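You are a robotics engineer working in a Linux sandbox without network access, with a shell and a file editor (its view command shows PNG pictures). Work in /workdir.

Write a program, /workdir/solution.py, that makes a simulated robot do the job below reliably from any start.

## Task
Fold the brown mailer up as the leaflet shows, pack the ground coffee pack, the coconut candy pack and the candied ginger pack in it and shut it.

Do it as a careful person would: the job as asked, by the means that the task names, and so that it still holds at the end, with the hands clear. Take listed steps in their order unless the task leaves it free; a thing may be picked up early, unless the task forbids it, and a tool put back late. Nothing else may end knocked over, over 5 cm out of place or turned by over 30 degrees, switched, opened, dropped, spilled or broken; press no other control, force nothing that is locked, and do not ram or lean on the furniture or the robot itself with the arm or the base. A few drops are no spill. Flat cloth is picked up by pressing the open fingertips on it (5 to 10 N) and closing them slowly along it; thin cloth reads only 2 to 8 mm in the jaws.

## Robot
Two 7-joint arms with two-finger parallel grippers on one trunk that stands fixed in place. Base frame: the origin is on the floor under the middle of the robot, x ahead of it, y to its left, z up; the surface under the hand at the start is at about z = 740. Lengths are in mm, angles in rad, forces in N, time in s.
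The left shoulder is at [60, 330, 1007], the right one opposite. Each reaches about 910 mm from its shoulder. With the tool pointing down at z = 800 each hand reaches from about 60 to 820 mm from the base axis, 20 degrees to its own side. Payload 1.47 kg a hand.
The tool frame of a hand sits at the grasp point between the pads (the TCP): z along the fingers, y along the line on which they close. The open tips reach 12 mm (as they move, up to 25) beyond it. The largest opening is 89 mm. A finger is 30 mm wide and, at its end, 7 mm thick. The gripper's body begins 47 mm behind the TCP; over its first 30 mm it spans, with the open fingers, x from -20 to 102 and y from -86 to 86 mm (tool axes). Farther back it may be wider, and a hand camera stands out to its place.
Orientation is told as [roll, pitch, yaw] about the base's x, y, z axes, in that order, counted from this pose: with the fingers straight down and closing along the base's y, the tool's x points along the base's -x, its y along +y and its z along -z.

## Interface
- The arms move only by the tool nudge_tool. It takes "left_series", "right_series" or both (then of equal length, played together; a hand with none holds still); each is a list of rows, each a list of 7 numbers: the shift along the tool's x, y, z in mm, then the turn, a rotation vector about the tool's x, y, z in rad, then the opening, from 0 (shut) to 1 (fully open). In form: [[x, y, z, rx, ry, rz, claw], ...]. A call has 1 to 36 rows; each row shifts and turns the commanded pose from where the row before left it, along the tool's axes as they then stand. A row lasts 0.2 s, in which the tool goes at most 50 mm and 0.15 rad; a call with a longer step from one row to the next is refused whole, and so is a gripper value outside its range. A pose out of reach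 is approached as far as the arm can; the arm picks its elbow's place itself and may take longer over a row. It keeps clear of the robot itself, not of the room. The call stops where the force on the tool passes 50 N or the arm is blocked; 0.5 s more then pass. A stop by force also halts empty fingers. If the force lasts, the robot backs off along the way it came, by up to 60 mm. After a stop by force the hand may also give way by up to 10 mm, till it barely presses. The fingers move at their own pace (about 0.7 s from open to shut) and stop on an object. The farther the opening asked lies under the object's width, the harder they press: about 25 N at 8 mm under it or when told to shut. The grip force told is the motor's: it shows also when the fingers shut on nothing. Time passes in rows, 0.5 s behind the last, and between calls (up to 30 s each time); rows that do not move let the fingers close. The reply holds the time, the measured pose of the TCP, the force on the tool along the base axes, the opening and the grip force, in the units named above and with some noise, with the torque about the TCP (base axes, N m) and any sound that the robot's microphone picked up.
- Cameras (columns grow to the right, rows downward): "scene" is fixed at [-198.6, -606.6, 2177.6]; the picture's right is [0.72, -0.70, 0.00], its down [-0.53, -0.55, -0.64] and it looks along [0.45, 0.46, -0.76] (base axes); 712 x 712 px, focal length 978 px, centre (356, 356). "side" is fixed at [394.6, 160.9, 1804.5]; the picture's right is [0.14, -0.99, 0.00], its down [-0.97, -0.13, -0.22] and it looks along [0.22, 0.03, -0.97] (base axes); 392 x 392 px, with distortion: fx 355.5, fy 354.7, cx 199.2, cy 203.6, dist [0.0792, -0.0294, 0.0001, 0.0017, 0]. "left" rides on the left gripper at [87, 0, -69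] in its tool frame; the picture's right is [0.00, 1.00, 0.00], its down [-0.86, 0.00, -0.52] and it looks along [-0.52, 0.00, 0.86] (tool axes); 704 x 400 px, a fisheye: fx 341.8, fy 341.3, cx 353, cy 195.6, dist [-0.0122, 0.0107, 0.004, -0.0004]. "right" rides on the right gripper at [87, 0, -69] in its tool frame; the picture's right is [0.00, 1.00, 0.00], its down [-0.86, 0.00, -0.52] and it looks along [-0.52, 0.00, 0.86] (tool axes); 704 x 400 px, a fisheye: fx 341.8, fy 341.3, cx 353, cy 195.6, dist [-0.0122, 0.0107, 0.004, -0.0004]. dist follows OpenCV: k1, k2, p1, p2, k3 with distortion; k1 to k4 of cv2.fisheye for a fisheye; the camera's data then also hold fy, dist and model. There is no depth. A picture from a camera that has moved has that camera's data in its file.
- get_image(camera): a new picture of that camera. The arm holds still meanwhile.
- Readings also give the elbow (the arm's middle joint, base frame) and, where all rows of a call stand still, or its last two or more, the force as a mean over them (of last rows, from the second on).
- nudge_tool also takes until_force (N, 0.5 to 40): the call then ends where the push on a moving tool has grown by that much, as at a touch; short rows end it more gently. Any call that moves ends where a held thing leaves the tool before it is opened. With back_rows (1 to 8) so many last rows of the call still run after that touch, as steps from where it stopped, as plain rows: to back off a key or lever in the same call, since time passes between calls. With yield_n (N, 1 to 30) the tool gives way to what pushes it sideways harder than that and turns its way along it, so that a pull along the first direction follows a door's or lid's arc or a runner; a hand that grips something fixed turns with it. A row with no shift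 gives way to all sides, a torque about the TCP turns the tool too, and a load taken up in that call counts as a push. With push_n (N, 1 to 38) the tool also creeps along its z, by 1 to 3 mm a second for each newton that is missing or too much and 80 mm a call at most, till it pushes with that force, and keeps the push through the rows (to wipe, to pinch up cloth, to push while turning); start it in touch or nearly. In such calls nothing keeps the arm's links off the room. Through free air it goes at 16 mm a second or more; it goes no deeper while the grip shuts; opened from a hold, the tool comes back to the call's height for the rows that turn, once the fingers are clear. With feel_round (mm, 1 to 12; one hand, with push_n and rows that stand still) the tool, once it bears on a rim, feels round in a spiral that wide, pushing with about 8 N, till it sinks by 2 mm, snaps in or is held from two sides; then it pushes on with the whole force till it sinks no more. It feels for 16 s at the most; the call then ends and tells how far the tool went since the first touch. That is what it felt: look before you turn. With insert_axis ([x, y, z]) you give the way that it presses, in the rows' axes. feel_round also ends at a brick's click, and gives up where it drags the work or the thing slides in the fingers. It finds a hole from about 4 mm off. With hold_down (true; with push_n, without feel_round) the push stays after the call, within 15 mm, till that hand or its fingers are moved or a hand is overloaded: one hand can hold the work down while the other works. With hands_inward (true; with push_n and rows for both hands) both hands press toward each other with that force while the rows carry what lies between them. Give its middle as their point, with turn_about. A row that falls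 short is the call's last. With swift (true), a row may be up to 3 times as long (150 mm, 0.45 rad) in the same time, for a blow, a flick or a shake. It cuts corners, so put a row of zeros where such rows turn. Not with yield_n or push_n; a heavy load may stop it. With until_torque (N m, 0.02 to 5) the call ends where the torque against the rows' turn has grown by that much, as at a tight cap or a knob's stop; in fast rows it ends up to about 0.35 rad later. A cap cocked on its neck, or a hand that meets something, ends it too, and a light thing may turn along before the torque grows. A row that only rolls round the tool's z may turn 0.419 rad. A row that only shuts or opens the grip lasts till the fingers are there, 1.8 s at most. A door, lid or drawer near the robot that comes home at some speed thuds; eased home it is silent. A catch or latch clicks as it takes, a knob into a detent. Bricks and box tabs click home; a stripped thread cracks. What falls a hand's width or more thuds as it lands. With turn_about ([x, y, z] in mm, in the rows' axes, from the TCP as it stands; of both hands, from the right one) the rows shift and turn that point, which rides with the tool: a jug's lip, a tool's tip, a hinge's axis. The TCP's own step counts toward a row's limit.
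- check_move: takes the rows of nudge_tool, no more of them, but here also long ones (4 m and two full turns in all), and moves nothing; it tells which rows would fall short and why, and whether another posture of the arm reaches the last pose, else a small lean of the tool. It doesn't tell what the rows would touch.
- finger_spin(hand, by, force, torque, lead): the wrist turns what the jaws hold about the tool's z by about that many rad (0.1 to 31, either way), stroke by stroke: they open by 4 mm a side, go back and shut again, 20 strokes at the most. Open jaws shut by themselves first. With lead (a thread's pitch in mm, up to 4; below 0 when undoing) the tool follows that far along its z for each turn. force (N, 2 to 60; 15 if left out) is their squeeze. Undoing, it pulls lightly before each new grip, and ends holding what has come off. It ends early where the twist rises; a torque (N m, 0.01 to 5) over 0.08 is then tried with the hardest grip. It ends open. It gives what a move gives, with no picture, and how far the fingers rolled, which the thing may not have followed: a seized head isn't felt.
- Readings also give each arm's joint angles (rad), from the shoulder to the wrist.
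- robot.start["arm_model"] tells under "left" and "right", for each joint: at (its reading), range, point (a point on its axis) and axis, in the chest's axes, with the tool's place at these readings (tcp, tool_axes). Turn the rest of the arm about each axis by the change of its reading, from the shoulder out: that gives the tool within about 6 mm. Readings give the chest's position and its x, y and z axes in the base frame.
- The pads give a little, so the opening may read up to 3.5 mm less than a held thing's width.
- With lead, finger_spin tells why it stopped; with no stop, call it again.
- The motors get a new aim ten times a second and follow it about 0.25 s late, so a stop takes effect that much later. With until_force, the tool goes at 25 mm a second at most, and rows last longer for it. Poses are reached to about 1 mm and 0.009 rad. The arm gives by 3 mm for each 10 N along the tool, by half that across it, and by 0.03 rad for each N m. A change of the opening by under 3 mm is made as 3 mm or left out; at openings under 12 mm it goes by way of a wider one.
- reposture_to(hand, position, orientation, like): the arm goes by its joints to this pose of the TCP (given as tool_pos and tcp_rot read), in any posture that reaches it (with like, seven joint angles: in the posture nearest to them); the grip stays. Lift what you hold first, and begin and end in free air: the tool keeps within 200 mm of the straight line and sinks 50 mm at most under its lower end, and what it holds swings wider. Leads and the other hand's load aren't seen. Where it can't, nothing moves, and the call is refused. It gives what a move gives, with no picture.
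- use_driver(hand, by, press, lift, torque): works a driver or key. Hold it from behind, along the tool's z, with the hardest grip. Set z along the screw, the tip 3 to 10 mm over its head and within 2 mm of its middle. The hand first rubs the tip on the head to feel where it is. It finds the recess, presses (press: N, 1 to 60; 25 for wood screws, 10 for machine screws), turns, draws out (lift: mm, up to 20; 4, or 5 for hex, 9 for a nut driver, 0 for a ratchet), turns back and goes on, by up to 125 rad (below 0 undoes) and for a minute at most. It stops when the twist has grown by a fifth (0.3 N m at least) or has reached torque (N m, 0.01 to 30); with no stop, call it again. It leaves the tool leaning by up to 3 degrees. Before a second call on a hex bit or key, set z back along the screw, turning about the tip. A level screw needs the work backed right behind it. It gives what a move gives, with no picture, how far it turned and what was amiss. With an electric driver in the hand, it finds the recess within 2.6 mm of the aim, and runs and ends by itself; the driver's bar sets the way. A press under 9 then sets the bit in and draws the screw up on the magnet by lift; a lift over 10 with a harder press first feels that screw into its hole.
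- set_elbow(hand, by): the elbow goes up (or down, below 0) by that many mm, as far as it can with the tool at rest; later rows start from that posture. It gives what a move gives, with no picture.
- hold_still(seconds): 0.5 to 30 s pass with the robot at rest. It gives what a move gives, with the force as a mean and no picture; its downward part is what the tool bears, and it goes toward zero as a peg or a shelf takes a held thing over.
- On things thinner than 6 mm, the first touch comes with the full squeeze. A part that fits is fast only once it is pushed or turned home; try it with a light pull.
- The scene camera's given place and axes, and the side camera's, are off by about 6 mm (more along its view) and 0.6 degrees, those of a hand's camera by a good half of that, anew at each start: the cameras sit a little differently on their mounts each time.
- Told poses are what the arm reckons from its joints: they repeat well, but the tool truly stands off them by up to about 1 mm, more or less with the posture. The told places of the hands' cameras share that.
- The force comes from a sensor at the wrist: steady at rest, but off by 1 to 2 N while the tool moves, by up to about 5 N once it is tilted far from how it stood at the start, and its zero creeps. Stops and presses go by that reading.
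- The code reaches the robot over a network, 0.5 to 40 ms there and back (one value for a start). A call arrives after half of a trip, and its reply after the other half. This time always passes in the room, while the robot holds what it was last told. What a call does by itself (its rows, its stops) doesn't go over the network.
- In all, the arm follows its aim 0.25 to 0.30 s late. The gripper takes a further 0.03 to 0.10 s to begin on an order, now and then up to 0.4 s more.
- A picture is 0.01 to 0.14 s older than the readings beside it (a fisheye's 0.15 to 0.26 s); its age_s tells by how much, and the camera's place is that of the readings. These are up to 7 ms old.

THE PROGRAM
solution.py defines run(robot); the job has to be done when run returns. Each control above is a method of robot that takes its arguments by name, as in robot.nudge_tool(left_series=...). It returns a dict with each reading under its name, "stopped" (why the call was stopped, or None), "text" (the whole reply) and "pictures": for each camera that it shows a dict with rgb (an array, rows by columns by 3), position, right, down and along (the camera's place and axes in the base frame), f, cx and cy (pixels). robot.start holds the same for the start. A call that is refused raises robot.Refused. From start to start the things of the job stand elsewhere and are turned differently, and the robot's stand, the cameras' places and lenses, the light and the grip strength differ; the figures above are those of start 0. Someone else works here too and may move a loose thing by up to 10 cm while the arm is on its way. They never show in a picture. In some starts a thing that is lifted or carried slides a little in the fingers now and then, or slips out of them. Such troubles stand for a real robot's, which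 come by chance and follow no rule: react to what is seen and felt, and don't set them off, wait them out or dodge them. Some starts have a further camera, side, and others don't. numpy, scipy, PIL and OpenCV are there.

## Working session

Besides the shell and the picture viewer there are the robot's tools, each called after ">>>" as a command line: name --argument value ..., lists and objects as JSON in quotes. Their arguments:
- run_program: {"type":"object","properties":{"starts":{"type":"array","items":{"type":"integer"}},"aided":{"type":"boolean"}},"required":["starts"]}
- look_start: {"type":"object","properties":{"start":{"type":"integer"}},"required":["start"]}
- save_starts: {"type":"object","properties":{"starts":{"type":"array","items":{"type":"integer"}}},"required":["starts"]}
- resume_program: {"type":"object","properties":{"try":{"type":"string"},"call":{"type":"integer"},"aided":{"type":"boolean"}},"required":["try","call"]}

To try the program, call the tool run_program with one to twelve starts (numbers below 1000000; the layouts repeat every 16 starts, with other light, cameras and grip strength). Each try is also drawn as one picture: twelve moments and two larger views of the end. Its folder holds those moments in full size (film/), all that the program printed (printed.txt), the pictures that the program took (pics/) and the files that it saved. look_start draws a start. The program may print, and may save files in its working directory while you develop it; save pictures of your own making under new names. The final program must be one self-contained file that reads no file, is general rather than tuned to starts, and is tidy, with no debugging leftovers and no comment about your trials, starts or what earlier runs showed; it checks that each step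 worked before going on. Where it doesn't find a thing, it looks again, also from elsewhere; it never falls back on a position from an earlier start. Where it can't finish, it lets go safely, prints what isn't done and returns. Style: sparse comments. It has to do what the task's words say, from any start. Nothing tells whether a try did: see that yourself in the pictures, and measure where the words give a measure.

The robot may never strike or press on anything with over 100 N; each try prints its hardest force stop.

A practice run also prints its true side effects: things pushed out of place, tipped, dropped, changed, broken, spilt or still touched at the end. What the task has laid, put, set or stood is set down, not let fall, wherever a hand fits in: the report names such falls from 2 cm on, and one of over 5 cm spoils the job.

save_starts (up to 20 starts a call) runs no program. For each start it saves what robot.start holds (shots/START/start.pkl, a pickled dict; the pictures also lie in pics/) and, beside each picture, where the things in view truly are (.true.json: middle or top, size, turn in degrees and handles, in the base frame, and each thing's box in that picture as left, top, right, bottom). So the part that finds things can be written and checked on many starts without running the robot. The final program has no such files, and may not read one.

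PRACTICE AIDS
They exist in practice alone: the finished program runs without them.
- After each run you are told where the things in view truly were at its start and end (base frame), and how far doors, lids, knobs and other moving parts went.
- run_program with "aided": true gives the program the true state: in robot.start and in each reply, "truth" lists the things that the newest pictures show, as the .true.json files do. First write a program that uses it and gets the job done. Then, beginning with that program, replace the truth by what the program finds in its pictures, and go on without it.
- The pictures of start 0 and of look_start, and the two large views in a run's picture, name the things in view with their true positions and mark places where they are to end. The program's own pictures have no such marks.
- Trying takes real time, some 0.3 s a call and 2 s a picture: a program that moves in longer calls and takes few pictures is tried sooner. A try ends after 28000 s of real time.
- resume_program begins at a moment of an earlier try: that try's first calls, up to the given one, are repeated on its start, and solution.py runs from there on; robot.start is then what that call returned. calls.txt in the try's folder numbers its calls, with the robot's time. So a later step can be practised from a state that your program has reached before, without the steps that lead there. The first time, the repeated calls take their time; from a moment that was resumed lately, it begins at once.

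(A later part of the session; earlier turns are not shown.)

>>> run_program --starts '[32,33,35,37,38,39,40,41,42,43,45,46]' --aided true

```text
start 32: the program ran to its end; ended at 1149 s after 659 calls; force stops 0; side effects: none; picture: runs/063_start32/film.png
truly, at the start (base frame, mm): brown mailer middle [550.0, 61.0, 741.0], turned -67.0 degrees; ground coffee pack middle [597.0, 452.0, 751.0], turned 20.0 degrees; brown mailer inside top [553.0, 63.0, 743.0], turned -67.0 degrees; coconut candy pack middle [620.0, -225.0, 751.0], turned -167.0 degrees; candied ginger pack middle [812.0, -37.0, 751.0], turned 159.0 degrees; brown mailer left front ear middle [431.0, 143.0, 741.0], turned to -0.0 degrees (shut 90.0, open 0.0); brown mailer left inner wall middle [476.0, 235.0, 741.0], turned to 0.0 degrees (shut 90.0, open 0.0); brown mailer left wall top middle [487.0, 208.0, 741.0], turned to -0.0 degrees (shut 90.0, open 0.0); brown mailer left outer wall middle [499.0, 181.0, 741.0], turned to -0.0 degrees (shut 90.0, open 0.0); brown mailer right front ear middle [527.0, -81.0, 741.0], turned to -0.0 degrees (shut 90.0, open 0.0); brown mailer left back ear middle [572.0, 203.0, 741.0], turned to 0.0 degrees (shut 90.0, open 0.0); brown mailer right wall top middle [612.0, -86.0, 741.0], turned to 0.0 degrees (shut 90.0, open 0.0); brown mailer front wall middle [478.0, 31.0, 741.0], turned to 0.0 degrees (shut 90.0, open 0.0); brown mailer right inner wall middle [624.0, -113.0, 741.0], turned to 0.0 degrees (shut 90.0, open 0.0); brown mailer right outer wall middle [601.0, -59.0, 741.0], turned to -0.0 degrees (shut 90.0, open 0.0); brown mailer back wall middle [622.0, 92.0, 741.0], turned to -0.0 degrees (shut 90.0, open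 0.0)
truly, at the end (base frame, mm): brown mailer middle [535.0, 3.0, 741.0], turned -89.0 degrees; ground coffee pack middle [536.0, 60.0, 754.0], turned -88.0 degrees; brown mailer inside top [539.0, 3.0, 743.0], turned -89.0 degrees; coconut candy pack middle [541.0, -51.0, 754.0], turned -88.0 degrees; candied ginger pack middle [539.0, 4.0, 754.0], turned 92.0 degrees; brown mailer left wall top middle [533.0, 103.0, 794.0], turned to 90.7 degrees (shut 90.0, open 0.0); brown mailer right wall top middle [538.0, -97.0, 794.0], turned to 92.8 degrees (shut 90.0, open 0.0); brown mailer left front ear middle [503.0, 103.0, 767.0], turned to 89.4 degrees (shut 90.0, open 0.0); brown mailer right front ear middle [508.0, -98.0, 767.0], turned to 89.4 degrees (shut 90.0, open 0.0); brown mailer left outer wall middle [532.0, 107.0, 768.0], turned to 89.5 degrees (shut 90.0, open 0.0); brown mailer left lid wing middle [534.0, 93.0, 773.0], turned to 95.6 degrees (shut 90.0, open 0.0); brown mailer right lid wing middle [538.0, -87.0, 773.0], turned to 95.0 degrees (shut 90.0, open 0.0); brown mailer right outer wall middle [538.0, -100.0, 768.0], turned to 89.5 degrees (shut 90.0, open 0.0); brown mailer left inner wall middle [533.0, 100.0, 769.0], turned to 88.6 degrees (shut 90.0, open 0.0); brown mailer right inner wall middle [537.0, -93.0, 768.0], turned to 86.4 degrees (shut 90.0, open 0.0); brown mailer left back ear middle [561.0, 104.0, 766.0], turned to 89.4 degrees (shut 90.0, open 0.0)
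truly, parts that move: brown mailer left front ear turns from 90 (shut) to 0 (open) degrees: -0 at the start, -8.7 to 155.1 on the way, 89.4 at the end; brown mailer left inner wall turns from 90 (shut) to 0 (open) degrees: 0 at the start, 0 to 109.4 on the way, 88.6 at the end; brown mailer left wall top turns from 90 (shut) to 0 (open) degrees: -0 at the start, -0.2 to 98.9 on the way, 90.7 at the end; brown mailer left outer wall turns from 90 (shut) to 0 (open) degrees: -0 at the start, -0 to 90.5 on the way, 89.5 at the end; brown mailer right front ear turns from 90 (shut) to 0 (open) degrees: -0 at the start, -8.7 to 158.2 on the way, 89.4 at the end; brown mailer left back ear turns from 90 (shut) to 0 (open) degrees: 0 at the start, -8.4 to 157 on the way, 89.4 at the end; brown mailer right wall top turns from 90 (shut) to 0 (open) degrees: 0 at the start, 0 to 98.2 on the way, 92.8 at the end; brown mailer front wall turns from 90 (shut) to 0 (open) degrees: 0 at the start, 0 to 138.8 on the way, 89.3 at the end
Trying to put the coconut pack in: the coconut pack slipped
The mailer is packed and shut.

start 33: the program ran to its end; ended at 1138 s after 622 calls; force stops 0; side effects: none; picture: runs/063_start33/film.png
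truly, at the start (base frame, mm): brown mailer middle [334.0, -13.0, 741.0], turned -78.0 degrees; ground coffee pack middle [422.0, 334.0, 751.0], turned 89.0 degrees; brown mailer inside top [338.0, -12.0, 743.0], turned -78.0 degrees; coconut candy pack middle [641.0, -224.0, 751.0], turned 40.0 degrees; candied ginger pack middle [380.0, -297.0, 751.0], turned -35.0 degrees; brown mailer right inner wall middle [373.0, -198.0, 741.0], turned to 0.0 degrees (shut 90.0, open 0.0); brown mailer right wall top middle [367.0, -169.0, 741.0], turned to 0.0 degrees (shut 90.0, open 0.0); brown mailer left back ear middle [384.0, 123.0, 741.0], turned to 0.0 degrees (shut 90.0, open 0.0); brown mailer right back ear middle [435.0, -117.0, 741.0], turned to 0.0 degrees (shut 90.0, open 0.0); brown mailer left outer wall middle [307.0, 114.0, 741.0], turned to -0.0 degrees (shut 90.0, open 0.0); brown mailer right outer wall middle [361.0, -140.0, 741.0], turned to -0.0 degrees (shut 90.0, open 0.0); brown mailer back wall middle [411.0, 3.0, 741.0], turned to -0.0 degrees (shut 90.0, open 0.0); brown mailer left lid wing middle [463.0, 128.0, 741.0], turned to 0.0 degrees (shut 90.0, open 0.0); brown mailer left wall top middle [301.0, 144.0, 741.0], turned to 0.0 degrees (shut 90.0, open 0.0); brown mailer left inner wall middle [295.0, 172.0, 741.0], turned to 0.0 degrees (shut 90.0, open 0.0); brown mailer right lid wing middle [509.0, -89.0, 741.0], turned to 0.0 degrees (shut 90.0, open 0.0)
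truly, at the end (base frame, mm): brown mailer middle [488.0, -9.0, 741.0], turned -91.0 degrees; brown mailer inside top [492.0, -9.0, 743.0], turned -91.0 degrees; coconut candy pack middle [492.0, -65.0, 754.0], turned 90.0 degrees; candied ginger pack middle [493.0, -11.0, 754.0], turned 89.0 degrees; brown mailer right wall top middle [487.0, -109.0, 794.0], turned to 93.2 degrees (shut 90.0, open 0.0); brown mailer left wall top middle [489.0, 91.0, 794.0], turned to 91.1 degrees (shut 90.0, open 0.0); brown mailer right front ear middle [457.0, -109.0, 767.0], turned to 89.4 degrees (shut 90.0, open 0.0); brown mailer left front ear middle [460.0, 91.0, 767.0], turned to 89.4 degrees (shut 90.0, open 0.0); brown mailer right lid wing middle [487.0, -102.0, 773.0], turned to 88.8 degrees (shut 90.0, open 0.0); brown mailer right outer wall middle [487.0, -113.0, 768.0], turned to 89.5 degrees (shut 90.0, open 0.0); brown mailer left lid wing middle [489.0, 81.0, 773.0], turned to 96.4 degrees (shut 90.0, open 0.0); brown mailer left outer wall middle [489.0, 94.0, 768.0], turned to 89.5 degrees (shut 90.0, open 0.0); brown mailer right inner wall middle [487.0, -106.0, 768.0], turned to 86.1 degrees (shut 90.0, open 0.0); brown mailer left inner wall middle [489.0, 87.0, 769.0], turned to 88.2 degrees (shut 90.0, open 0.0); brown mailer right back ear middle [515.0, -110.0, 766.0], turned to 89.4 degrees (shut 90.0, open 0.0); brown mailer left back ear middle [518.0, 91.0, 766.0], turned to 89.4 degrees (shut 90.0, open 0.0)
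truly, parts that move: brown mailer right inner wall turns from 90 (shut) to 0 (open) degrees: 0 at the start, 0 to 110 on the way, 86.1 at the end; brown mailer right wall top turns from 90 (shut) to 0 (open) degrees: 0 at the start, -0.1 to 98.1 on the way, 93.2 at the end; brown mailer left back ear turns from 90 (shut) to 0 (open) degrees: 0 at the start, -10.4 to 156.7 on the way, 89.4 at the end; brown mailer right back ear turns from 90 (shut) to 0 (open) degrees: 0 at the start, -1.1 to 149.2 on the way, 89.4 at the end; brown mailer left outer wall turns from 90 (shut) to 0 (open) degrees: -0 at the start, -0 to 90.5 on the way, 89.5 at the end; brown mailer right outer wall turns from 90 (shut) to 0 (open) degrees: -0 at the start, -0 to 90.5 on the way, 89.5 at the end; brown mailer back wall turns from 90 (shut) to 0 (open) degrees: -0 at the start, -0 to 141 on the way, 91.3 at the end; brown mailer left lid wing turns from 90 (shut) to 0 (open) degrees: 0 at the start, 0 to 165.3 on the way, 96.4 at the end
The mailer is packed and shut.

start 35: the program ran to its end; ended at 1164 s after 643 calls; force stops 0; side effects: none; picture: runs/063_start35/film.png
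truly, at the start (base frame, mm): brown mailer middle [579.0, -25.0, 741.0], turned -100.0 degrees; ground coffee pack middle [772.0, 155.0, 751.0], turned 94.0 degrees; brown mailer inside top [583.0, -25.0, 743.0], turned -100.0 degrees; coconut candy pack middle [681.0, -295.0, 751.0], turned 81.0 degrees; candied ginger pack middle [760.0, -416.0, 751.0], turned -57.0 degrees; brown mailer left front ear middle [525.0, 109.0, 741.0], turned to -0.0 degrees (shut 90.0, open 0.0); brown mailer front wall middle [502.0, -11.0, 741.0], turned to 0.0 degrees (shut 90.0, open 0.0); brown mailer left outer wall middle [602.0, 103.0, 741.0], turned to -0.0 degrees (shut 90.0, open 0.0); brown mailer left wall top middle [607.0, 133.0, 741.0], turned to -0.0 degrees (shut 90.0, open 0.0); brown mailer left inner wall middle [612.0, 161.0, 741.0], turned to 0.0 degrees (shut 90.0, open 0.0); brown mailer right front ear middle [481.0, -131.0, 741.0], turned to -0.0 degrees (shut 90.0, open 0.0); brown mailer left back ear middle [676.0, 82.0, 741.0], turned to 0.0 degrees (shut 90.0, open 0.0)
truly, at the end (base frame, mm): brown mailer middle [588.0, -8.0, 741.0], turned -89.0 degrees; ground coffee pack middle [592.0, 48.0, 754.0], turned -89.0 degrees; brown mailer inside top [592.0, -8.0, 743.0], turned -89.0 degrees; coconut candy pack middle [593.0, -63.0, 754.0], turned -89.0 degrees; candied ginger pack middle [593.0, -8.0, 754.0], turned 92.0 degrees; brown mailer left wall top middle [586.0, 92.0, 794.0], turned to 92.7 degrees (shut 90.0, open 0.0); brown mailer right wall top middle [590.0, -108.0, 794.0], turned to 93.0 degrees (shut 90.0, open 0.0); brown mailer right front ear middle [560.0, -109.0, 767.0], turned to 89.4 degrees (shut 90.0, open 0.0);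 brown mailer left front ear middle [556.0, 92.0, 767.0], turned to 89.4 degrees (shut 90.0, open 0.0); brown mailer left outer wall middle [586.0, 96.0, 768.0], turned to 89.5 degrees (shut 90.0, open 0.0); brown mailer left lid wing middle [586.0, 82.0, 773.0], turned to 95.1 degrees (shut 90.0, open 0.0); brown mailer right lid wing middle [590.0, -98.0, 773.0], turned to 95.8 degrees (shut 90.0, open 0.0); brown mailer right outer wall middle [590.0, -111.0, 768.0], turned to 89.5 degrees (shut 90.0, open 0.0); brown mailer left inner wall middle [586.0, 89.0, 768.0], turned to 86.5 degrees (shut 90.0, open 0.0); brown mailer right inner wall middle [590.0, -104.0, 768.0], turned to 86.2 degrees (shut 90.0, open 0.0); brown mailer left back ear middle [614.0, 93.0, 766.0], turned to 89.4 degrees (shut 90.0, open 0.0)
truly, parts that move: brown mailer left front ear turns from 90 (shut) to 0 (open) degrees: -0 at the start, -10.4 to 157.1 on the way, 89.4 at the end; brown mailer front wall turns from 90 (shut) to 0 (open) degrees: 0 at the start, 0 to 139.6 on the way, 89.3 at the end; brown mailer left outer wall turns from 90 (shut) to 0 (open) degrees: -0 at the start, -0 to 90.5 on the way, 89.5 at the end; brown mailer left wall top turns from 90 (shut) to 0 (open) degrees: -0 at the start, -0.2 to 98.5 on the way, 92.7 at the end; brown mailer left inner wall turns from 90 (shut) to 0 (open) degrees: 0 at the start, 0 to 110.3 on the way, 86.5 at the end; brown mailer right front ear turns from 90 (shut) to 0 (open) degrees: -0 at the start, -10.4 to 159 on the way, 89.4 at the end; brown mailer left back ear turns from 90 (shut) to 0 (open) degrees: 0 at the start, -9.1 to 156.1 on the way, 89.4 at the end; brown mailer right inner wall turns from 90 (shut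) to 0 (open) degrees: 0 at the start, 0 to 110 on the way, 86.2 at the end
The mailer is packed and shut.

start 37: the program ran to its end; ended at 1196 s after 678 calls; force stops 0; side effects: none; picture: runs/063_start37/film.png
truly, at the start (base frame, mm): brown mailer middle [612.0, 124.0, 741.0], turned 13.0 degrees; ground coffee pack middle [626.0, 475.0, 751.0], turned -90.0 degrees; brown mailer inside top [611.0, 127.0, 743.0], turned 13.0 degrees; coconut candy pack middle [710.0, -219.0, 751.0], turned 70.0 degrees; candied ginger pack middle [638.0, -69.0, 751.0], turned -73.0 degrees; brown mailer left front ear middle [510.0, 21.0, 741.0], turned to -0.0 degrees (shut 90.0, open 0.0); brown mailer left lid wing middle [469.0, 250.0, 741.0], turned to 0.0 degrees (shut 90.0, open 0.0); brown mailer left back ear middle [476.0, 171.0, 741.0], turned to 0.0 degrees (shut 90.0, open 0.0); brown mailer left inner wall middle [428.0, 81.0, 741.0], turned to -0.0 degrees (shut 90.0, open 0.0); brown mailer left wall top middle [456.0, 87.0, 741.0], turned to -0.0 degrees (shut 90.0, open 0.0); brown mailer tuck flap middle [561.0, 345.0, 741.0], turned to -0.0 degrees (shut 90.0, open 0.0); brown mailer lid middle [577.0, 274.0, 741.0], turned to -0.0 degrees (shut 90.0, open 0.0); brown mailer left outer wall middle [486.0, 94.0, 741.0], turned to -0.0 degrees (shut 90.0, open 0.0); brown mailer back wall middle [594.0, 200.0, 741.0], turned to -0.0 degrees (shut 90.0, open 0.0); brown mailer front wall middle [630.0, 48.0, 741.0], turned to 0.0 degrees (shut 90.0, open 0.0); brown mailer right lid wing middle [685.0, 300.0, 741.0], turned to 0.0 degrees (shut 90.0, open 0.0)
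truly, at the end (base frame, mm): brown mailer middle [533.0, -6.0, 741.0], turned -90.0 degrees; ground coffee pack middle [539.0, 52.0, 754.0], turned 90.0 degrees; brown mailer inside top [537.0, -6.0, 743.0], turned -90.0 degrees; coconut candy pack middle [540.0, -62.0, 754.0], turned -89.0 degrees; candied ginger pack middle [541.0, -7.0, 754.0], turned 90.0 degrees; brown mailer left wall top middle [533.0, 94.0, 794.0], turned to 90.8 degrees (shut 90.0, open 0.0); brown mailer right wall top middle [533.0, -106.0, 794.0], turned to 93.2 degrees (shut 90.0, open 0.0); brown mailer right front ear middle [503.0, -106.0, 767.0], turned to 89.4 degrees (shut 90.0, open 0.0); brown mailer left front ear middle [503.0, 94.0, 767.0], turned to 89.4 degrees (shut 90.0, open 0.0); brown mailer right lid wing middle [533.0, -97.0, 773.0], turned to 94.7 degrees (shut 90.0, open 0.0); brown mailer left outer wall middle [533.0, 97.0, 768.0], turned to 89.5 degrees (shut 90.0, open 0.0); brown mailer right outer wall middle [533.0, -110.0, 768.0], turned to 89.5 degrees (shut 90.0, open 0.0); brown mailer left lid wing middle [533.0, 84.0, 773.0], turned to 96.4 degrees (shut 90.0, open 0.0); brown mailer left inner wall middle [533.0, 90.0, 769.0], turned to 88.5 degrees (shut 90.0, open 0.0); brown mailer right inner wall middle [533.0, -103.0, 768.0], turned to 86.1 degrees (shut 90.0, open 0.0); brown mailer left back ear middle [561.0, 94.0, 766.0], turned to 89.4 degrees (shut 90.0, open 0.0)
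truly, parts that move: brown mailer left front ear turns from 90 (shut) to 0 (open) degrees: -0 at the start, -7.4 to 159.1 on the way, 89.4 at the end; brown mailer left lid wing turns from 90 (shut) to 0 (open) degrees: 0 at the start, 0 to 165.5 on the way, 96.4 at the end; brown mailer left back ear turns from 90 (shut) to 0 (open) degrees: 0 at the start, -8.5 to 153.4 on the way, 89.4 at the end; brown mailer left inner wall turns from 90 (shut) to 0 (open) degrees: -0 at the start, -0 to 110 on the way, 88.5 at the end; brown mailer left wall top turns from 90 (shut) to 0 (open) degrees: -0 at the start, -0.2 to 98.8 on the way, 90.8 at the end; brown mailer tuck flap turns from 90 (shut) to 0 (open) degrees: -0 at the start, -0 to 116.8 on the way, 88.2 at the end; brown mailer lid turns from 90 (shut) to 0 (open) degrees: -0 at the start, -12.6 to 91.3 on the way, 91.3 at the end; brown mailer left outer wall turns from 90 (shut) to 0 (open) degrees: -0 at the start, -0 to 90.5 on the way, 89.5 at the end
The mailer is packed and shut.

start 38: the program ran to its end; ended at 1191 s after 688 calls; force stops 0; side effects: none; picture: runs/063_start38/film.png
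truly, at the start (base frame, mm): brown mailer middle [685.0, -60.0, 741.0], turned 104.0 degrees; ground coffee pack middle [687.0, 341.0, 751.0], turned 26.0 degrees; brown mailer inside top [682.0, -61.0, 743.0], turned 104.0 degrees; coconut candy pack middle [880.0, -351.0, 751.0], turned -165.0 degrees; candied ginger pack middle [668.0, -361.0, 751.0], turned -4.0 degrees; brown mailer right lid wing middle [508.0, 10.0, 741.0], turned to 0.0 degrees (shut 90.0, open 0.0); brown mailer right back ear middle [582.0, 40.0, 741.0], turned to 0.0 degrees (shut 90.0, open 0.0); brown mailer right inner wall middle [640.0, 123.0, 741.0], turned to 0.0 degrees (shut 90.0, open 0.0); brown mailer right wall top middle [647.0, 95.0, 741.0], turned to 0.0 degrees (shut 90.0, open 0.0); brown mailer right outer wall middle [654.0, 66.0, 741.0], turned to -0.0 degrees (shut 90.0, open 0.0); brown mailer lid middle [535.0, -98.0, 741.0], turned to -0.0 degrees (shut 90.0, open 0.0); brown mailer tuck flap middle [465.0, -115.0, 741.0], turned to -0.0 degrees (shut 90.0, open 0.0); brown mailer left lid wing middle [562.0, -206.0, 741.0], turned to 0.0 degrees (shut 90.0, open 0.0); brown mailer back wall middle [610.0, -79.0, 741.0], turned to -0.0 degrees (shut 90.0, open 0.0); brown mailer right front ear middle [730.0, 77.0, 741.0], turned to -0.0 degrees (shut 90.0, open 0.0); brown mailer left back ear middle [640.0, -198.0, 741.0], turned to 0.0 degrees (shut 90.0, open 0.0)
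truly, at the end (base frame, mm): brown mailer middle [622.0, -7.0, 741.0], turned -91.0 degrees; ground coffee pack middle [629.0, 50.0, 754.0], turned -91.0 degrees; brown mailer inside top [626.0, -7.0, 743.0], turned -91.0 degrees; coconut candy pack middle [626.0, -65.0, 754.0], turned -90.0 degrees; candied ginger pack middle [627.0, -6.0, 754.0], turned 91.0 degrees; brown mailer right wall top middle [621.0, -107.0, 794.0], turned to 93.3 degrees (shut 90.0, open 0.0); brown mailer left wall top middle [623.0, 93.0, 794.0], turned to 91.3 degrees (shut 90.0, open 0.0); brown mailer right front ear middle [591.0, -107.0, 767.0], turned to 89.4 degrees (shut 90.0, open 0.0); brown mailer left front ear middle [594.0, 94.0, 767.0], turned to 89.4 degrees (shut 90.0, open 0.0); brown mailer right outer wall middle [621.0, -110.0, 768.0], turned to 89.5 degrees (shut 90.0, open 0.0); brown mailer right lid wing middle [622.0, -97.0, 773.0], turned to 95.7 degrees (shut 90.0, open 0.0); brown mailer right inner wall middle [621.0, -103.0, 768.0], turned to 85.9 degrees (shut 90.0, open 0.0); brown mailer left lid wing middle [624.0, 84.0, 773.0], turned to 94.7 degrees (shut 90.0, open 0.0); brown mailer left outer wall middle [623.0, 97.0, 768.0], turned to 89.5 degrees (shut 90.0, open 0.0); brown mailer left inner wall middle [623.0, 90.0, 769.0], turned to 87.9 degrees (shut 90.0, open 0.0); brown mailer right back ear middle [650.0, -107.0, 766.0], turned to 89.4 degrees (shut 90.0, open 0.0)
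truly, parts that move: brown mailer right lid wing turns from 90 (shut) to 0 (open) degrees: 0 at the start, 0 to 164.3 on the way, 95.7 at the end; brown mailer right back ear turns from 90 (shut) to 0 (open) degrees: 0 at the start, -1.3 to 154.5 on the way, 89.4 at the end; brown mailer right inner wall turns from 90 (shut) to 0 (open) degrees: 0 at the start, 0 to 110.9 on the way, 85.9 at the end; brown mailer right wall top turns from 90 (shut) to 0 (open) degrees: 0 at the start, 0 to 99.1 on the way, 93.3 at the end; brown mailer right outer wall turns from 90 (shut) to 0 (open) degrees: -0 at the start, -0 to 90.5 on the way, 89.5 at the end; brown mailer lid turns from 90 (shut) to 0 (open) degrees: -0 at the start, -12.1 to 91.4 on the way, 91.4 at the end; brown mailer tuck flap turns from 90 (shut) to 0 (open) degrees: -0 at the start, -0 to 116.6 on the way, 88.1 at the end; brown mailer left lid wing turns from 90 (shut) to 0 (open) degrees: 0 at the start, 0 to 163 on the way, 94.7 at the end
The mailer is packed and shut.

start 39: the program ran to its end; ended at 1094 s after 618 calls; force stops 0; side effects: none; picture: runs/063_start39/film.png
truly, at the start (base frame, mm): brown mailer middle [572.0, 72.0, 741.0], turned -87.0 degrees; ground coffee pack middle [580.0, 370.0, 751.0], turned 35.0 degrees; brown mailer inside top [576.0, 72.0, 743.0], turned -87.0 degrees; coconut candy pack middle [694.0, -144.0, 751.0], turned -159.0 degrees; candied ginger pack middle [524.0, -211.0, 751.0], turned 161.0 degrees; brown mailer left inner wall middle [564.0, 261.0, 741.0], turned to 0.0 degrees (shut 90.0, open 0.0); brown mailer left wall top middle [565.0, 232.0, 741.0], turned to -0.0 degrees (shut 90.0, open 0.0); brown mailer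 left outer wall middle [567.0, 202.0, 741.0], turned to -0.0 degrees (shut 90.0, open 0.0); brown mailer left front ear middle [490.0, 191.0, 741.0], turned to -0.0 degrees (shut 90.0, open 0.0); brown mailer left back ear middle [644.0, 198.0, 741.0], turned to 0.0 degrees (shut 90.0, open 0.0); brown mailer left lid wing middle [722.0, 190.0, 741.0], turned to 0.0 degrees (shut 90.0, open 0.0); brown mailer right front ear middle [501.0, -53.0, 741.0], turned to -0.0 degrees (shut 90.0, open 0.0); brown mailer right inner wall middle [581.0, -117.0, 741.0], turned to 0.0 degrees (shut 90.0, open 0.0); brown mailer right wall top middle [579.0, -88.0, 741.0], turned to 0.0 degrees (shut 90.0, open 0.0); brown mailer right outer wall middle [578.0, -58.0, 741.0], turned to -0.0 degrees (shut 90.0, open 0.0); brown mailer front wall middle [495.0, 69.0, 741.0], turned to 0.0 degrees (shut 90.0, open 0.0)
truly, at the end (base frame, mm): brown mailer middle [530.0, -7.0, 741.0], turned -90.0 degrees; ground coffee pack middle [538.0, 49.0, 754.0], turned -91.0 degrees; brown mailer inside top [534.0, -7.0, 743.0], turned -90.0 degrees; coconut candy pack middle [536.0, -66.0, 754.0], turned -89.0 degrees; candied ginger pack middle [536.0, -6.0, 754.0], turned -90.0 degrees; brown mailer left wall top middle [530.0, 93.0, 794.0], turned to 91.0 degrees (shut 90.0, open 0.0); brown mailer right wall top middle [530.0, -107.0, 794.0], turned to 92.8 degrees (shut 90.0, open 0.0); brown mailer right front ear middle [501.0, -107.0, 767.0], turned to 89.4 degrees (shut 90.0, open 0.0); brown mailer left front ear middle [501.0, 93.0, 767.0], turned to 89.4 degrees (shut 90.0, open 0.0); brown mailer left lid wing middle [531.0, 84.0, 773.0], turned to 94.8 degrees (shut 90.0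, open 0.0); brown mailer left outer wall middle [530.0, 97.0, 768.0], turned to 89.5 degrees (shut 90.0, open 0.0); brown mailer right outer wall middle [530.0, -110.0, 768.0], turned to 89.5 degrees (shut 90.0, open 0.0); brown mailer right lid wing middle [531.0, -97.0, 773.0], turned to 96.3 degrees (shut 90.0, open 0.0); brown mailer left inner wall middle [530.0, 90.0, 769.0], turned to 88.2 degrees (shut 90.0, open 0.0); brown mailer right inner wall middle [530.0, -103.0, 768.0], turned to 86.4 degrees (shut 90.0, open 0.0); brown mailer left back ear middle [559.0, 93.0, 766.0], turned to 89.4 degrees (shut 90.0, open 0.0)
truly, parts that move: brown mailer left inner wall turns from 90 (shut) to 0 (open) degrees: 0 at the start, 0 to 111.2 on the way, 88.2 at the end; brown mailer left wall top turns from 90 (shut) to 0 (open) degrees: -0 at the start, -0.2 to 98.9 on the way, 91 at the end; brown mailer left outer wall turns from 90 (shut) to 0 (open) degrees: -0 at the start, -0.1 to 90.5 on the way, 89.5 at the end; brown mailer left front ear turns from 90 (shut) to 0 (open) degrees: -0 at the start, -8.8 to 159.8 on the way, 89.4 at the end; brown mailer left back ear turns from 90 (shut) to 0 (open) degrees: 0 at the start, -6 to 150.3 on the way, 89.4 at the end; brown mailer left lid wing turns from 90 (shut) to 0 (open) degrees: 0 at the start, 0 to 163 on the way, 94.8 at the end; brown mailer right front ear turns from 90 (shut) to 0 (open) degrees: -0 at the start, -8.8 to 158.3 on the way, 89.4 at the end; brown mailer right inner wall turns from 90 (shut) to 0 (open) degrees: 0 at the start, 0 to 110.5 on the way, 86.4 at the end
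The mailer is packed and shut.

start 40: the program ran to its end; ended at 1135 s after 654 calls; force stops 0; side effects: none; picture: runs/063_start40/film.png
truly, at the start (base frame, mm): brown mailer middle [604.0, -128.0, 741.0], turned -128.0 degrees; ground coffee pack middle [624.0, 220.0, 751.0], turned -49.0 degrees; brown mailer inside top [607.0, -130.0, 743.0], turned -128.0 degrees; coconut candy pack middle [612.0, -357.0, 751.0], turned 166.0 degrees; candied ginger pack middle [645.0, -490.0, 751.0], turned -43.0 degrees; brown mailer right inner wall middle [489.0, -277.0, 741.0], turned to 0.0 degrees (shut 90.0, open 0.0); brown mailer right wall top middle [506.0, -255.0, 741.0], turned to 0.0 degrees (shut 90.0, open 0.0); brown mailer right outer wall middle [525.0, -231.0, 741.0], turned to -0.0 degrees (shut 90.0, open 0.0); brown mailer right back ear middle [590.0, -272.0, 741.0], turned to 0.0 degrees (shut 90.0, open 0.0); brown mailer right lid wing middle [659.0, -311.0, 741.0], turned to 0.0 degrees (shut 90.0, open 0.0); brown mailer right front ear middle [469.0, -178.0, 741.0], turned to -0.0 degrees (shut 90.0, open 0.0); brown mailer front wall middle [543.0, -80.0, 741.0], turned to 0.0 degrees (shut 90.0, open 0.0); brown mailer left front ear middle [618.0, 16.0, 741.0], turned to -0.0 degrees (shut 90.0, open 0.0); brown mailer back wall middle [666.0, -176.0, 741.0], turned to -0.0 degrees (shut 90.0, open 0.0); brown mailer lid middle [726.0, -222.0, 741.0], turned to -0.0 degrees (shut 90.0, open 0.0); brown mailer tuck flap middle [784.0, -267.0, 741.0], turned to -0.0 degrees (shut 90.0, open 0.0)
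truly, at the end (base frame, mm): brown mailer middle [534.0, -4.0, 741.0], turned -90.0 degrees; ground coffee pack middle [537.0, 53.0, 754.0], turned -90.0 degrees; brown mailer inside top [538.0, -4.0, 743.0], turned -90.0 degrees; coconut candy pack middle [540.0, -60.0, 754.0], turned -90.0 degrees; candied ginger pack middle [540.0, -4.0, 754.0], turned 90.0 degrees; brown mailer right wall top middle [534.0, -105.0, 794.0], turned to 93.1 degrees (shut 90.0, open 0.0); brown mailer left wall top middle [534.0, 96.0, 795.0], turned to 90.3 degrees (shut 90.0, open 0.0); brown mailer right front ear middle [504.0, -104.0, 767.0], turned to 89.4 degrees (shut 90.0, open 0.0); brown mailer left front ear middle [505.0, 96.0, 767.0], turned to 89.4 degrees (shut 90.0, open 0.0); brown mailer right outer wall middle [534.0, -108.0, 768.0], turned to 89.5 degrees (shut 90.0, open 0.0); brown mailer right lid wing middle [534.0, -95.0, 773.0], turned to 95.2 degrees (shut 90.0, open 0.0); brown mailer left outer wall middle [534.0, 99.0, 768.0], turned to 89.5 degrees (shut 90.0, open 0.0); brown mailer left lid wing middle [535.0, 86.0, 773.0], turned to 95.1 degrees (shut 90.0, open 0.0); brown mailer right inner wall middle [534.0, -101.0, 768.0], turned to 86.1 degrees (shut 90.0, open 0.0); brown mailer left inner wall middle [534.0, 92.0, 769.0], turned to 88.9 degrees (shut 90.0, open 0.0); brown mailer right back ear middle [562.0, -105.0, 766.0], turned to 89.4 degrees (shut 90.0, open 0.0)
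truly, parts that move: brown mailer right inner wall turns from 90 (shut) to 0 (open) degrees: 0 at the start, 0 to 110.5 on the way, 86.1 at the end; brown mailer right wall top turns from 90 (shut) to 0 (open) degrees: 0 at the start, 0 to 99.2 on the way, 93.1 at the end; brown mailer right outer wall turns from 90 (shut) to 0 (open) degrees: -0 at the start, -0 to 90.5 on the way, 89.5 at the end; brown mailer right back ear turns from 90 (shut) to 0 (open) degrees: 0 at the start, -1.2 to 155 on the way, 89.4 at the end; brown mailer right lid wing turns from 90 (shut) to 0 (open) degrees: 0 at the start, 0 to 163.2 on the way, 95.2 at the end; brown mailer right front ear turns from 90 (shut) to 0 (open) degrees: -0 at the start, -10.5 to 158.2 on the way, 89.4 at the end; brown mailer front wall turns from 90 (shut) to 0 (open) degrees: 0 at the start, 0 to 139.7 on the way, 89.2 at the end; brown mailer left front ear turns from 90 (shut) to 0 (open) degrees: -0 at the start, -10.5 to 158.2 on the way, 89.4 at the end
The mailer is packed and shut.

start 41: the program ran to its end; ended at 1270 s after 715 calls; force stops 0; side effects: none; picture: runs/063_start41/film.png
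truly, at the start (base frame, mm): brown mailer middle [650.0, -45.0, 741.0], turned 89.0 degrees; ground coffee pack middle [547.0, 319.0, 751.0], turned 15.0 degrees; brown mailer inside top [646.0, -45.0, 743.0], turned 89.0 degrees; coconut candy pack middle [457.0, -234.0, 751.0], turned -149.0 degrees; candied ginger pack middle [655.0, -343.0, 751.0], turned 124.0 degrees; brown mailer left lid wing middle [493.0, -154.0, 741.0], turned to 0.0 degrees (shut 90.0, open 0.0); brown mailer right lid wing middle [496.0, 68.0, 741.0], turned to 0.0 degrees (shut 90.0, open 0.0); brown mailer left back ear middle [571.0, -166.0, 741.0], turned to 0.0 degrees (shut 90.0, open 0.0); brown mailer tuck flap middle [422.0, -42.0, 741.0], turned to -0.0 degrees (shut 90.0, open 0.0); brown mailer lid middle [495.0, -43.0, 741.0], turned to -0.0 degrees (shut 90.0, open 0.0); brown mailer right back ear middle [575.0, 78.0, 741.0], turned to 0.0 degrees (shut 90.0, open 0.0); brown mailer back wall middle [571.0, -44.0, 741.0], turned to -0.0 degrees (shut 90.0, open 0.0); brown mailer left wall top middle [647.0, -205.0, 741.0], turned to -0.0 degrees (shut 90.0, open 0.0); brown mailer left inner wall middle [647.0, -234.0, 741.0], turned to 0.0 degrees (shut 90.0, open 0.0); brown mailer left outer wall middle [648.0, -175.0, 741.0], turned to -0.0 degrees (shut 90.0, open 0.0); brown mailer right wall top middle [652.0, 115.0, 741.0], turned to 0.0 degrees (shut 90.0, open 0.0)
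truly, at the end (base frame, mm): brown mailer middle [492.0, -3.0, 741.0], turned -90.0 degrees; brown mailer inside top [496.0, -3.0, 743.0], turned -90.0 degrees; coconut candy pack middle [497.0, -60.0, 754.0], turned -90.0 degrees; candied ginger pack middle [497.0, -5.0, 754.0], turned -90.0 degrees; brown mailer left wall top middle [492.0, 97.0, 794.0], turned to 91.6 degrees (shut 90.0, open 0.0); brown mailer right wall top middle [491.0, -103.0, 794.0], turned to 93.2 degrees (shut 90.0, open 0.0); brown mailer left front ear middle [463.0, 97.0, 767.0], turned to 89.4 degrees (shut 90.0, open 0.0); brown mailer right front ear middle [462.0, -103.0, 767.0], turned to 89.4 degrees (shut 90.0, open 0.0); brown mailer left outer wall middle [492.0, 101.0, 768.0], turned to 89.5 degrees (shut 90.0, open 0.0); brown mailer left lid wing middle [493.0, 87.0, 773.0], turned to 95.7 degrees (shut 90.0, open 0.0); brown mailer right outer wall middle [491.0, -107.0, 768.0], turned to 89.5 degrees (shut 90.0, open 0.0); brown mailer right lid wing middle [492.0, -92.0, 773.0], turned to 98.0 degrees (shut 90.0, open 0.0); brown mailer left inner wall middle [492.0, 93.0, 769.0], turned to 87.6 degrees (shut 90.0, open 0.0); brown mailer right inner wall middle [491.0, -99.0, 768.0], turned to 86.0 degrees (shut 90.0, open 0.0); brown mailer left back ear middle [521.0, 97.0, 766.0], turned to 89.4 degrees (shut 90.0, open 0.0); brown mailer lid middle [492.0, -3.0, 792.0], turned to 91.5 degrees (shut 90.0, open 0.0)
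truly, parts that move: brown mailer left lid wing turns from 90 (shut) to 0 (open) degrees: 0 at the start, 0 to 164.7 on the way, 95.7 at the end; brown mailer right lid wing turns from 90 (shut) to 0 (open) degrees: 0 at the start, 0 to 164.4 on the way, 98 at the end; brown mailer left back ear turns from 90 (shut) to 0 (open) degrees: 0 at the start, -11.5 to 156.7 on the way, 89.4 at the end; brown mailer tuck flap turns from 90 (shut) to 0 (open) degrees: -0 at the start, -0 to 114.4 on the way, 88 at the end; brown mailer lid turns from 90 (shut) to 0 (open) degrees: -0 at the start, -12.7 to 91.5 on the way, 91.5 at the end; brown mailer right back ear turns from 90 (shut) to 0 (open) degrees: 0 at the start, -1.1 to 155 on the way, 89.4 at the end; brown mailer back wall turns from 90 (shut) to 0 (open) degrees: -0 at the start, -0 to 141.5 on the way, 91.2 at the end; brown mailer left wall top turns from 90 (shut) to 0 (open) degrees: -0 at the start, -0.2 to 99.1 on the way, 91.6 at the end
Trying to fold the right wing: the right wing stands at 78 degrees only
The mailer is packed and shut.

start 42: the program ran to its end; ended at 1185 s after 686 calls; force stops 0; side effects: none; picture: runs/063_start42/film.png
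truly, at the start (base frame, mm): brown mailer middle [675.0, 28.0, 741.0], turned 63.0 degrees; ground coffee pack middle [558.0, 272.0, 751.0], turned 116.0 degrees; brown mailer inside top [671.0, 30.0, 743.0], turned 63.0 degrees; coconut candy pack middle [557.0, -300.0, 751.0], turned 85.0 degrees; candied ginger pack middle [822.0, -378.0, 751.0], turned 47.0 degrees; brown mailer tuck flap middle [473.0, 132.0, 741.0], turned to -0.0 degrees (shut 90.0, open 0.0); brown mailer lid middle [537.0, 99.0, 741.0], turned to -0.0 degrees (shut 90.0, open 0.0); brown mailer left inner wall middle [588.0, -140.0, 741.0], turned to 0.0 degrees (shut 90.0, open 0.0); brown mailer right lid wing middle [587.0, 198.0, 741.0], turned to 0.0 degrees (shut 90.0, open 0.0); brown mailer left back ear middle [551.0, -45.0, 741.0], turned to 0.0 degrees (shut 90.0, open 0.0); brown mailer left wall top middle [602.0, -114.0, 741.0], turned to 0.0 degrees (shut 90.0, open 0.0); brown mailer left lid wing middle [486.0, 0.0, 741.0], turned to 0.0 degrees (shut 90.0, open 0.0); brown mailer left outer wall middle [615.0, -87.0, 741.0], turned to -0.0 degrees (shut 90.0, open 0.0); brown mailer back wall middle [605.0, 64.0, 741.0], turned to -0.0 degrees (shut 90.0, open 0.0); brown mailer right back ear middle [662.0, 172.0, 741.0], turned to 0.0 degrees (shut 90.0, open 0.0); brown mailer left front ear middle [687.0, -115.0, 741.0], turned to -0.0 degrees (shut 90.0, open 0.0)
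truly, at the end (base frame, mm): brown mailer middle [587.0, -16.0, 741.0], turned -91.0 degrees; ground coffee pack middle [594.0, 41.0, 754.0], turned 89.0 degrees; brown mailer inside top [591.0, -16.0, 743.0], turned -91.0 degrees; coconut candy pack middle [590.0, -73.0, 754.0], turned -91.0 degrees; candied ginger pack middle [591.0, -18.0, 754.0], turned 91.0 degrees; brown mailer right wall top middle [585.0, -117.0, 794.0], turned to 93.1 degrees (shut 90.0, open 0.0); brown mailer left wall top middle [589.0, 84.0, 794.0], turned to 92.3 degrees (shut 90.0, open 0.0); brown mailer right front ear middle [556.0, -116.0, 767.0], turned to 89.4 degrees (shut 90.0, open 0.0); brown mailer left front ear middle [559.0, 84.0, 767.0], turned to 89.4 degrees (shut 90.0, open 0.0); brown mailer right outer wall middle [585.0, -120.0, 768.0], turned to 89.5 degrees (shut 90.0, open 0.0); brown mailer right lid wing middle [586.0, -106.0, 773.0], turned to 96.0 degrees (shut 90.0, open 0.0); brown mailer right inner wall middle [585.0, -113.0, 768.0], turned to 86.2 degrees (shut 90.0, open 0.0); brown mailer left lid wing middle [589.0, 76.0, 773.0], turned to 90.3 degrees (shut 90.0, open 0.0); brown mailer left outer wall middle [589.0, 87.0, 768.0], turned to 89.5 degrees (shut 90.0, open 0.0); brown mailer left inner wall middle [589.0, 80.0, 769.0], turned to 86.9 degrees (shut 90.0, open 0.0); brown mailer right back ear middle [614.0, -117.0, 766.0], turned to 89.4 degrees (shut 90.0, open 0.0)
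truly, parts that move: brown mailer tuck flap turns from 90 (shut) to 0 (open) degrees: -0 at the start, -0.5 to 115.6 on the way, 88 at the end; brown mailer lid turns from 90 (shut) to 0 (open) degrees: -0 at the start, -11.8 to 91.5 on the way, 91.5 at the end; brown mailer left inner wall turns from 90 (shut) to 0 (open) degrees: 0 at the start, 0 to 111.3 on the way, 86.9 at the end; brown mailer right lid wing turns from 90 (shut) to 0 (open) degrees: 0 at the start, 0 to 164.4 on the way, 96 at the end; brown mailer left back ear turns from 90 (shut) to 0 (open) degrees: 0 at the start, -8.7 to 150.8 on the way, 89.4 at the end; brown mailer left wall top turns from 90 (shut) to 0 (open) degrees: 0 at the start, -0.2 to 98.6 on the way, 92.3 at the end; brown mailer left lid wing turns from 90 (shut) to 0 (open) degrees: 0 at the start, 0 to 163.1 on the way, 90.3 at the end; brown mailer left outer wall turns from 90 (shut) to 0 (open) degrees: -0 at the start, -0.1 to 90.5 on the way, 89.5 at the end
The mailer is packed and shut.

start 43: the program ran to its end; ended at 1229 s after 722 calls; force stops 0; side effects: none; picture: runs/063_start43/film.png
truly, at the start (base frame, mm): brown mailer middle [552.0, 119.0, 741.0], turned -135.0 degrees; ground coffee pack middle [494.0, 332.0, 751.0], turned -118.0 degrees; brown mailer inside top [555.0, 116.0, 743.0], turned -135.0 degrees; coconut candy pack middle [538.0, -194.0, 751.0], turned 68.0 degrees; candied ginger pack middle [682.0, -264.0, 751.0], turned 18.0 degrees; brown mailer left front ear middle [583.0, 260.0, 741.0], turned to -0.0 degrees (shut 90.0, open 0.0); brown mailer left wall top middle [664.0, 233.0, 741.0], turned to -0.0 degrees (shut 90.0, open 0.0); brown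 mailer left inner wall middle [684.0, 254.0, 741.0], turned to 0.0 degrees (shut 90.0, open 0.0); brown mailer left outer wall middle [643.0, 212.0, 741.0], turned to -0.0 degrees (shut 90.0, open 0.0); brown mailer front wall middle [496.0, 174.0, 741.0], turned to 0.0 degrees (shut 90.0, open 0.0); brown mailer right inner wall middle [419.0, -16.0, 741.0], turned to 0.0 degrees (shut 90.0, open 0.0); brown mailer right back ear middle [521.0, -22.0, 741.0], turned to 0.0 degrees (shut 90.0, open 0.0); brown mailer left back ear middle [692.0, 152.0, 741.0], turned to 0.0 degrees (shut 90.0, open 0.0); brown mailer right wall top middle [440.0, 5.0, 741.0], turned to 0.0 degrees (shut 90.0, open 0.0); brown mailer right lid wing middle [585.0, -69.0, 741.0], turned to 0.0 degrees (shut 90.0, open 0.0); brown mailer right outer wall middle [461.0, 26.0, 741.0], turned to -0.0 degrees (shut 90.0, open 0.0)
truly, at the end (base frame, mm): brown mailer middle [491.0, -5.0, 741.0], turned -90.0 degrees; ground coffee pack middle [498.0, 51.0, 754.0], turned 90.0 degrees; brown mailer inside top [495.0, -5.0, 743.0], turned -90.0 degrees; coconut candy pack middle [494.0, -62.0, 754.0], turned -90.0 degrees; candied ginger pack middle [496.0, -7.0, 754.0], turned 90.0 degrees; brown mailer right wall top middle [491.0, -106.0, 794.0], turned to 93.4 degrees (shut 90.0, open 0.0); brown mailer left wall top middle [491.0, 95.0, 794.0], turned to 92.1 degrees (shut 90.0, open 0.0); brown mailer right front ear middle [462.0, -106.0, 767.0], turned to 89.4 degrees (shut 90.0, open 0.0); brown mailer left front ear middle [461.0, 95.0, 767.0], turned to 89.4 degrees (shut 90.0, open 0.0); brown mailer right lid wing middle [492.0, -95.0, 773.0], turned to 95.8 degrees (shut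 90.0, open 0.0); brown mailer right outer wall middle [491.0, -109.0, 768.0], turned to 89.5 degrees (shut 90.0, open 0.0); brown mailer left outer wall middle [491.0, 98.0, 768.0], turned to 89.5 degrees (shut 90.0, open 0.0); brown mailer left lid wing middle [491.0, 85.0, 773.0], turned to 95.7 degrees (shut 90.0, open 0.0); brown mailer right inner wall middle [491.0, -102.0, 768.0], turned to 85.9 degrees (shut 90.0, open 0.0); brown mailer left inner wall middle [491.0, 91.0, 769.0], turned to 87.1 degrees (shut 90.0, open 0.0); brown mailer right back ear middle [520.0, -105.0, 766.0], turned to 89.4 degrees (shut 90.0, open 0.0)
truly, parts that move: brown mailer left front ear turns from 90 (shut) to 0 (open) degrees: -0 at the start, -8.2 to 160.1 on the way, 89.4 at the end; brown mailer left wall top turns from 90 (shut) to 0 (open) degrees: -0 at the start, -0.2 to 99.1 on the way, 92.1 at the end; brown mailer left inner wall turns from 90 (shut) to 0 (open) degrees: 0 at the start, 0 to 110.7 on the way, 87.1 at the end; brown mailer left outer wall turns from 90 (shut) to 0 (open) degrees: -0 at the start, -0 to 90.5 on the way, 89.5 at the end; brown mailer front wall turns from 90 (shut) to 0 (open) degrees: 0 at the start, 0 to 138.6 on the way, 89.3 at the end; brown mailer right inner wall turns from 90 (shut) to 0 (open) degrees: 0 at the start, 0 to 110.2 on the way, 85.9 at the end; brown mailer right back ear turns from 90 (shut) to 0 (open) degrees: 0 at the start, -1.1 to 153.2 on the way, 89.4 at the end; brown mailer left back ear turns from 90 (shut) to 0 (open) degrees: 0 at the start, -10.8 to 154.9 on the way, 89.4 at the end
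Trying to put the coffee pack in: the coffee pack slipped
The mailer is packed and shut.

start 45: the program ran to its end; ended at 1082 s after 622 calls; force stops 0; side effects: none; picture: runs/063_start45/film.png
truly, at the start (base frame, mm): brown mailer middle [582.0, 19.0, 741.0], turned -101.0 degrees; ground coffee pack middle [569.0, 350.0, 751.0], turned 164.0 degrees; brown mailer inside top [586.0, 18.0, 743.0], turned -101.0 degrees; coconut candy pack middle [636.0, -279.0, 751.0], turned -58.0 degrees; candied ginger pack middle [728.0, -189.0, 751.0], turned 103.0 degrees; brown mailer left front ear middle [531.0, 154.0, 741.0], turned to -0.0 degrees (shut 90.0, open 0.0); brown mailer left wall top middle [613.0, 176.0, 741.0], turned to -0.0 degrees (shut 90.0, open 0.0); brown mailer left inner wall middle [619.0, 204.0, 741.0], turned to 0.0 degrees (shut 90.0, open 0.0); brown mailer left outer wall middle [607.0, 146.0, 741.0], turned to -0.0 degrees (shut 90.0, open 0.0); brown mailer front wall middle [506.0, 34.0, 741.0], turned to 0.0 degrees (shut 90.0, open 0.0); brown mailer right front ear middle [483.0, -86.0, 741.0], turned to -0.0 degrees (shut 90.0, open 0.0); brown mailer right inner wall middle [545.0, -166.0, 741.0], turned to 0.0 degrees (shut 90.0, open 0.0); brown mailer right wall top middle [551.0, -138.0, 741.0], turned to 0.0 degrees (shut 90.0, open 0.0); brown mailer left back ear middle [681.0, 124.0, 741.0], turned to 0.0 degrees (shut 90.0, open 0.0); brown mailer right outer wall middle [557.0, -109.0, 741.0], turned to -0.0 degrees (shut 90.0, open 0.0); brown mailer back wall middle [659.0, 3.0, 741.0], turned to -0.0 degrees (shut 90.0, open 0.0)
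truly, at the end (base frame, mm): brown mailer middle [540.0, -10.0, 741.0], turned -90.0 degrees; ground coffee pack middle [546.0, 46.0, 754.0], turned 91.0 degrees; brown mailer inside top [544.0, -10.0, 743.0], turned -90.0 degrees; coconut candy pack middle [546.0, -65.0, 754.0], turned 91.0 degrees; candied ginger pack middle [544.0, -10.0, 754.0], turned -90.0 degrees; brown mailer right wall top middle [540.0, -110.0, 794.0], turned to 93.3 degrees (shut 90.0, open 0.0); brown mailer left wall top middle [539.0, 91.0, 794.0], turned to 94.8 degrees (shut 90.0, open 0.0); brown mailer right front ear middle [511.0, -110.0, 767.0], turned to 89.4 degrees (shut 90.0, open 0.0); brown mailer left front ear middle [510.0, 90.0, 767.0], turned to 89.4 degrees (shut 90.0, open 0.0); brown mailer right outer wall middle [540.0, -113.0, 768.0], turned to 89.5 degrees (shut 90.0, open 0.0); brown mailer right lid wing middle [541.0, -100.0, 773.0], turned to 95.8 degrees (shut 90.0, open 0.0); brown mailer left outer wall middle [539.0, 94.0, 768.0], turned to 89.5 degrees (shut 90.0, open 0.0); brown mailer left lid wing middle [540.0, 80.0, 773.0], turned to 96.0 degrees (shut 90.0, open 0.0); brown mailer right inner wall middle [540.0, -106.0, 768.0], turned to 85.9 degrees (shut 90.0, open 0.0); brown mailer left inner wall middle [539.0, 87.0, 768.0], turned to 84.4 degrees (shut 90.0, open 0.0); brown mailer right back ear middle [569.0, -110.0, 766.0], turned to 89.4 degrees (shut 90.0, open 0.0)
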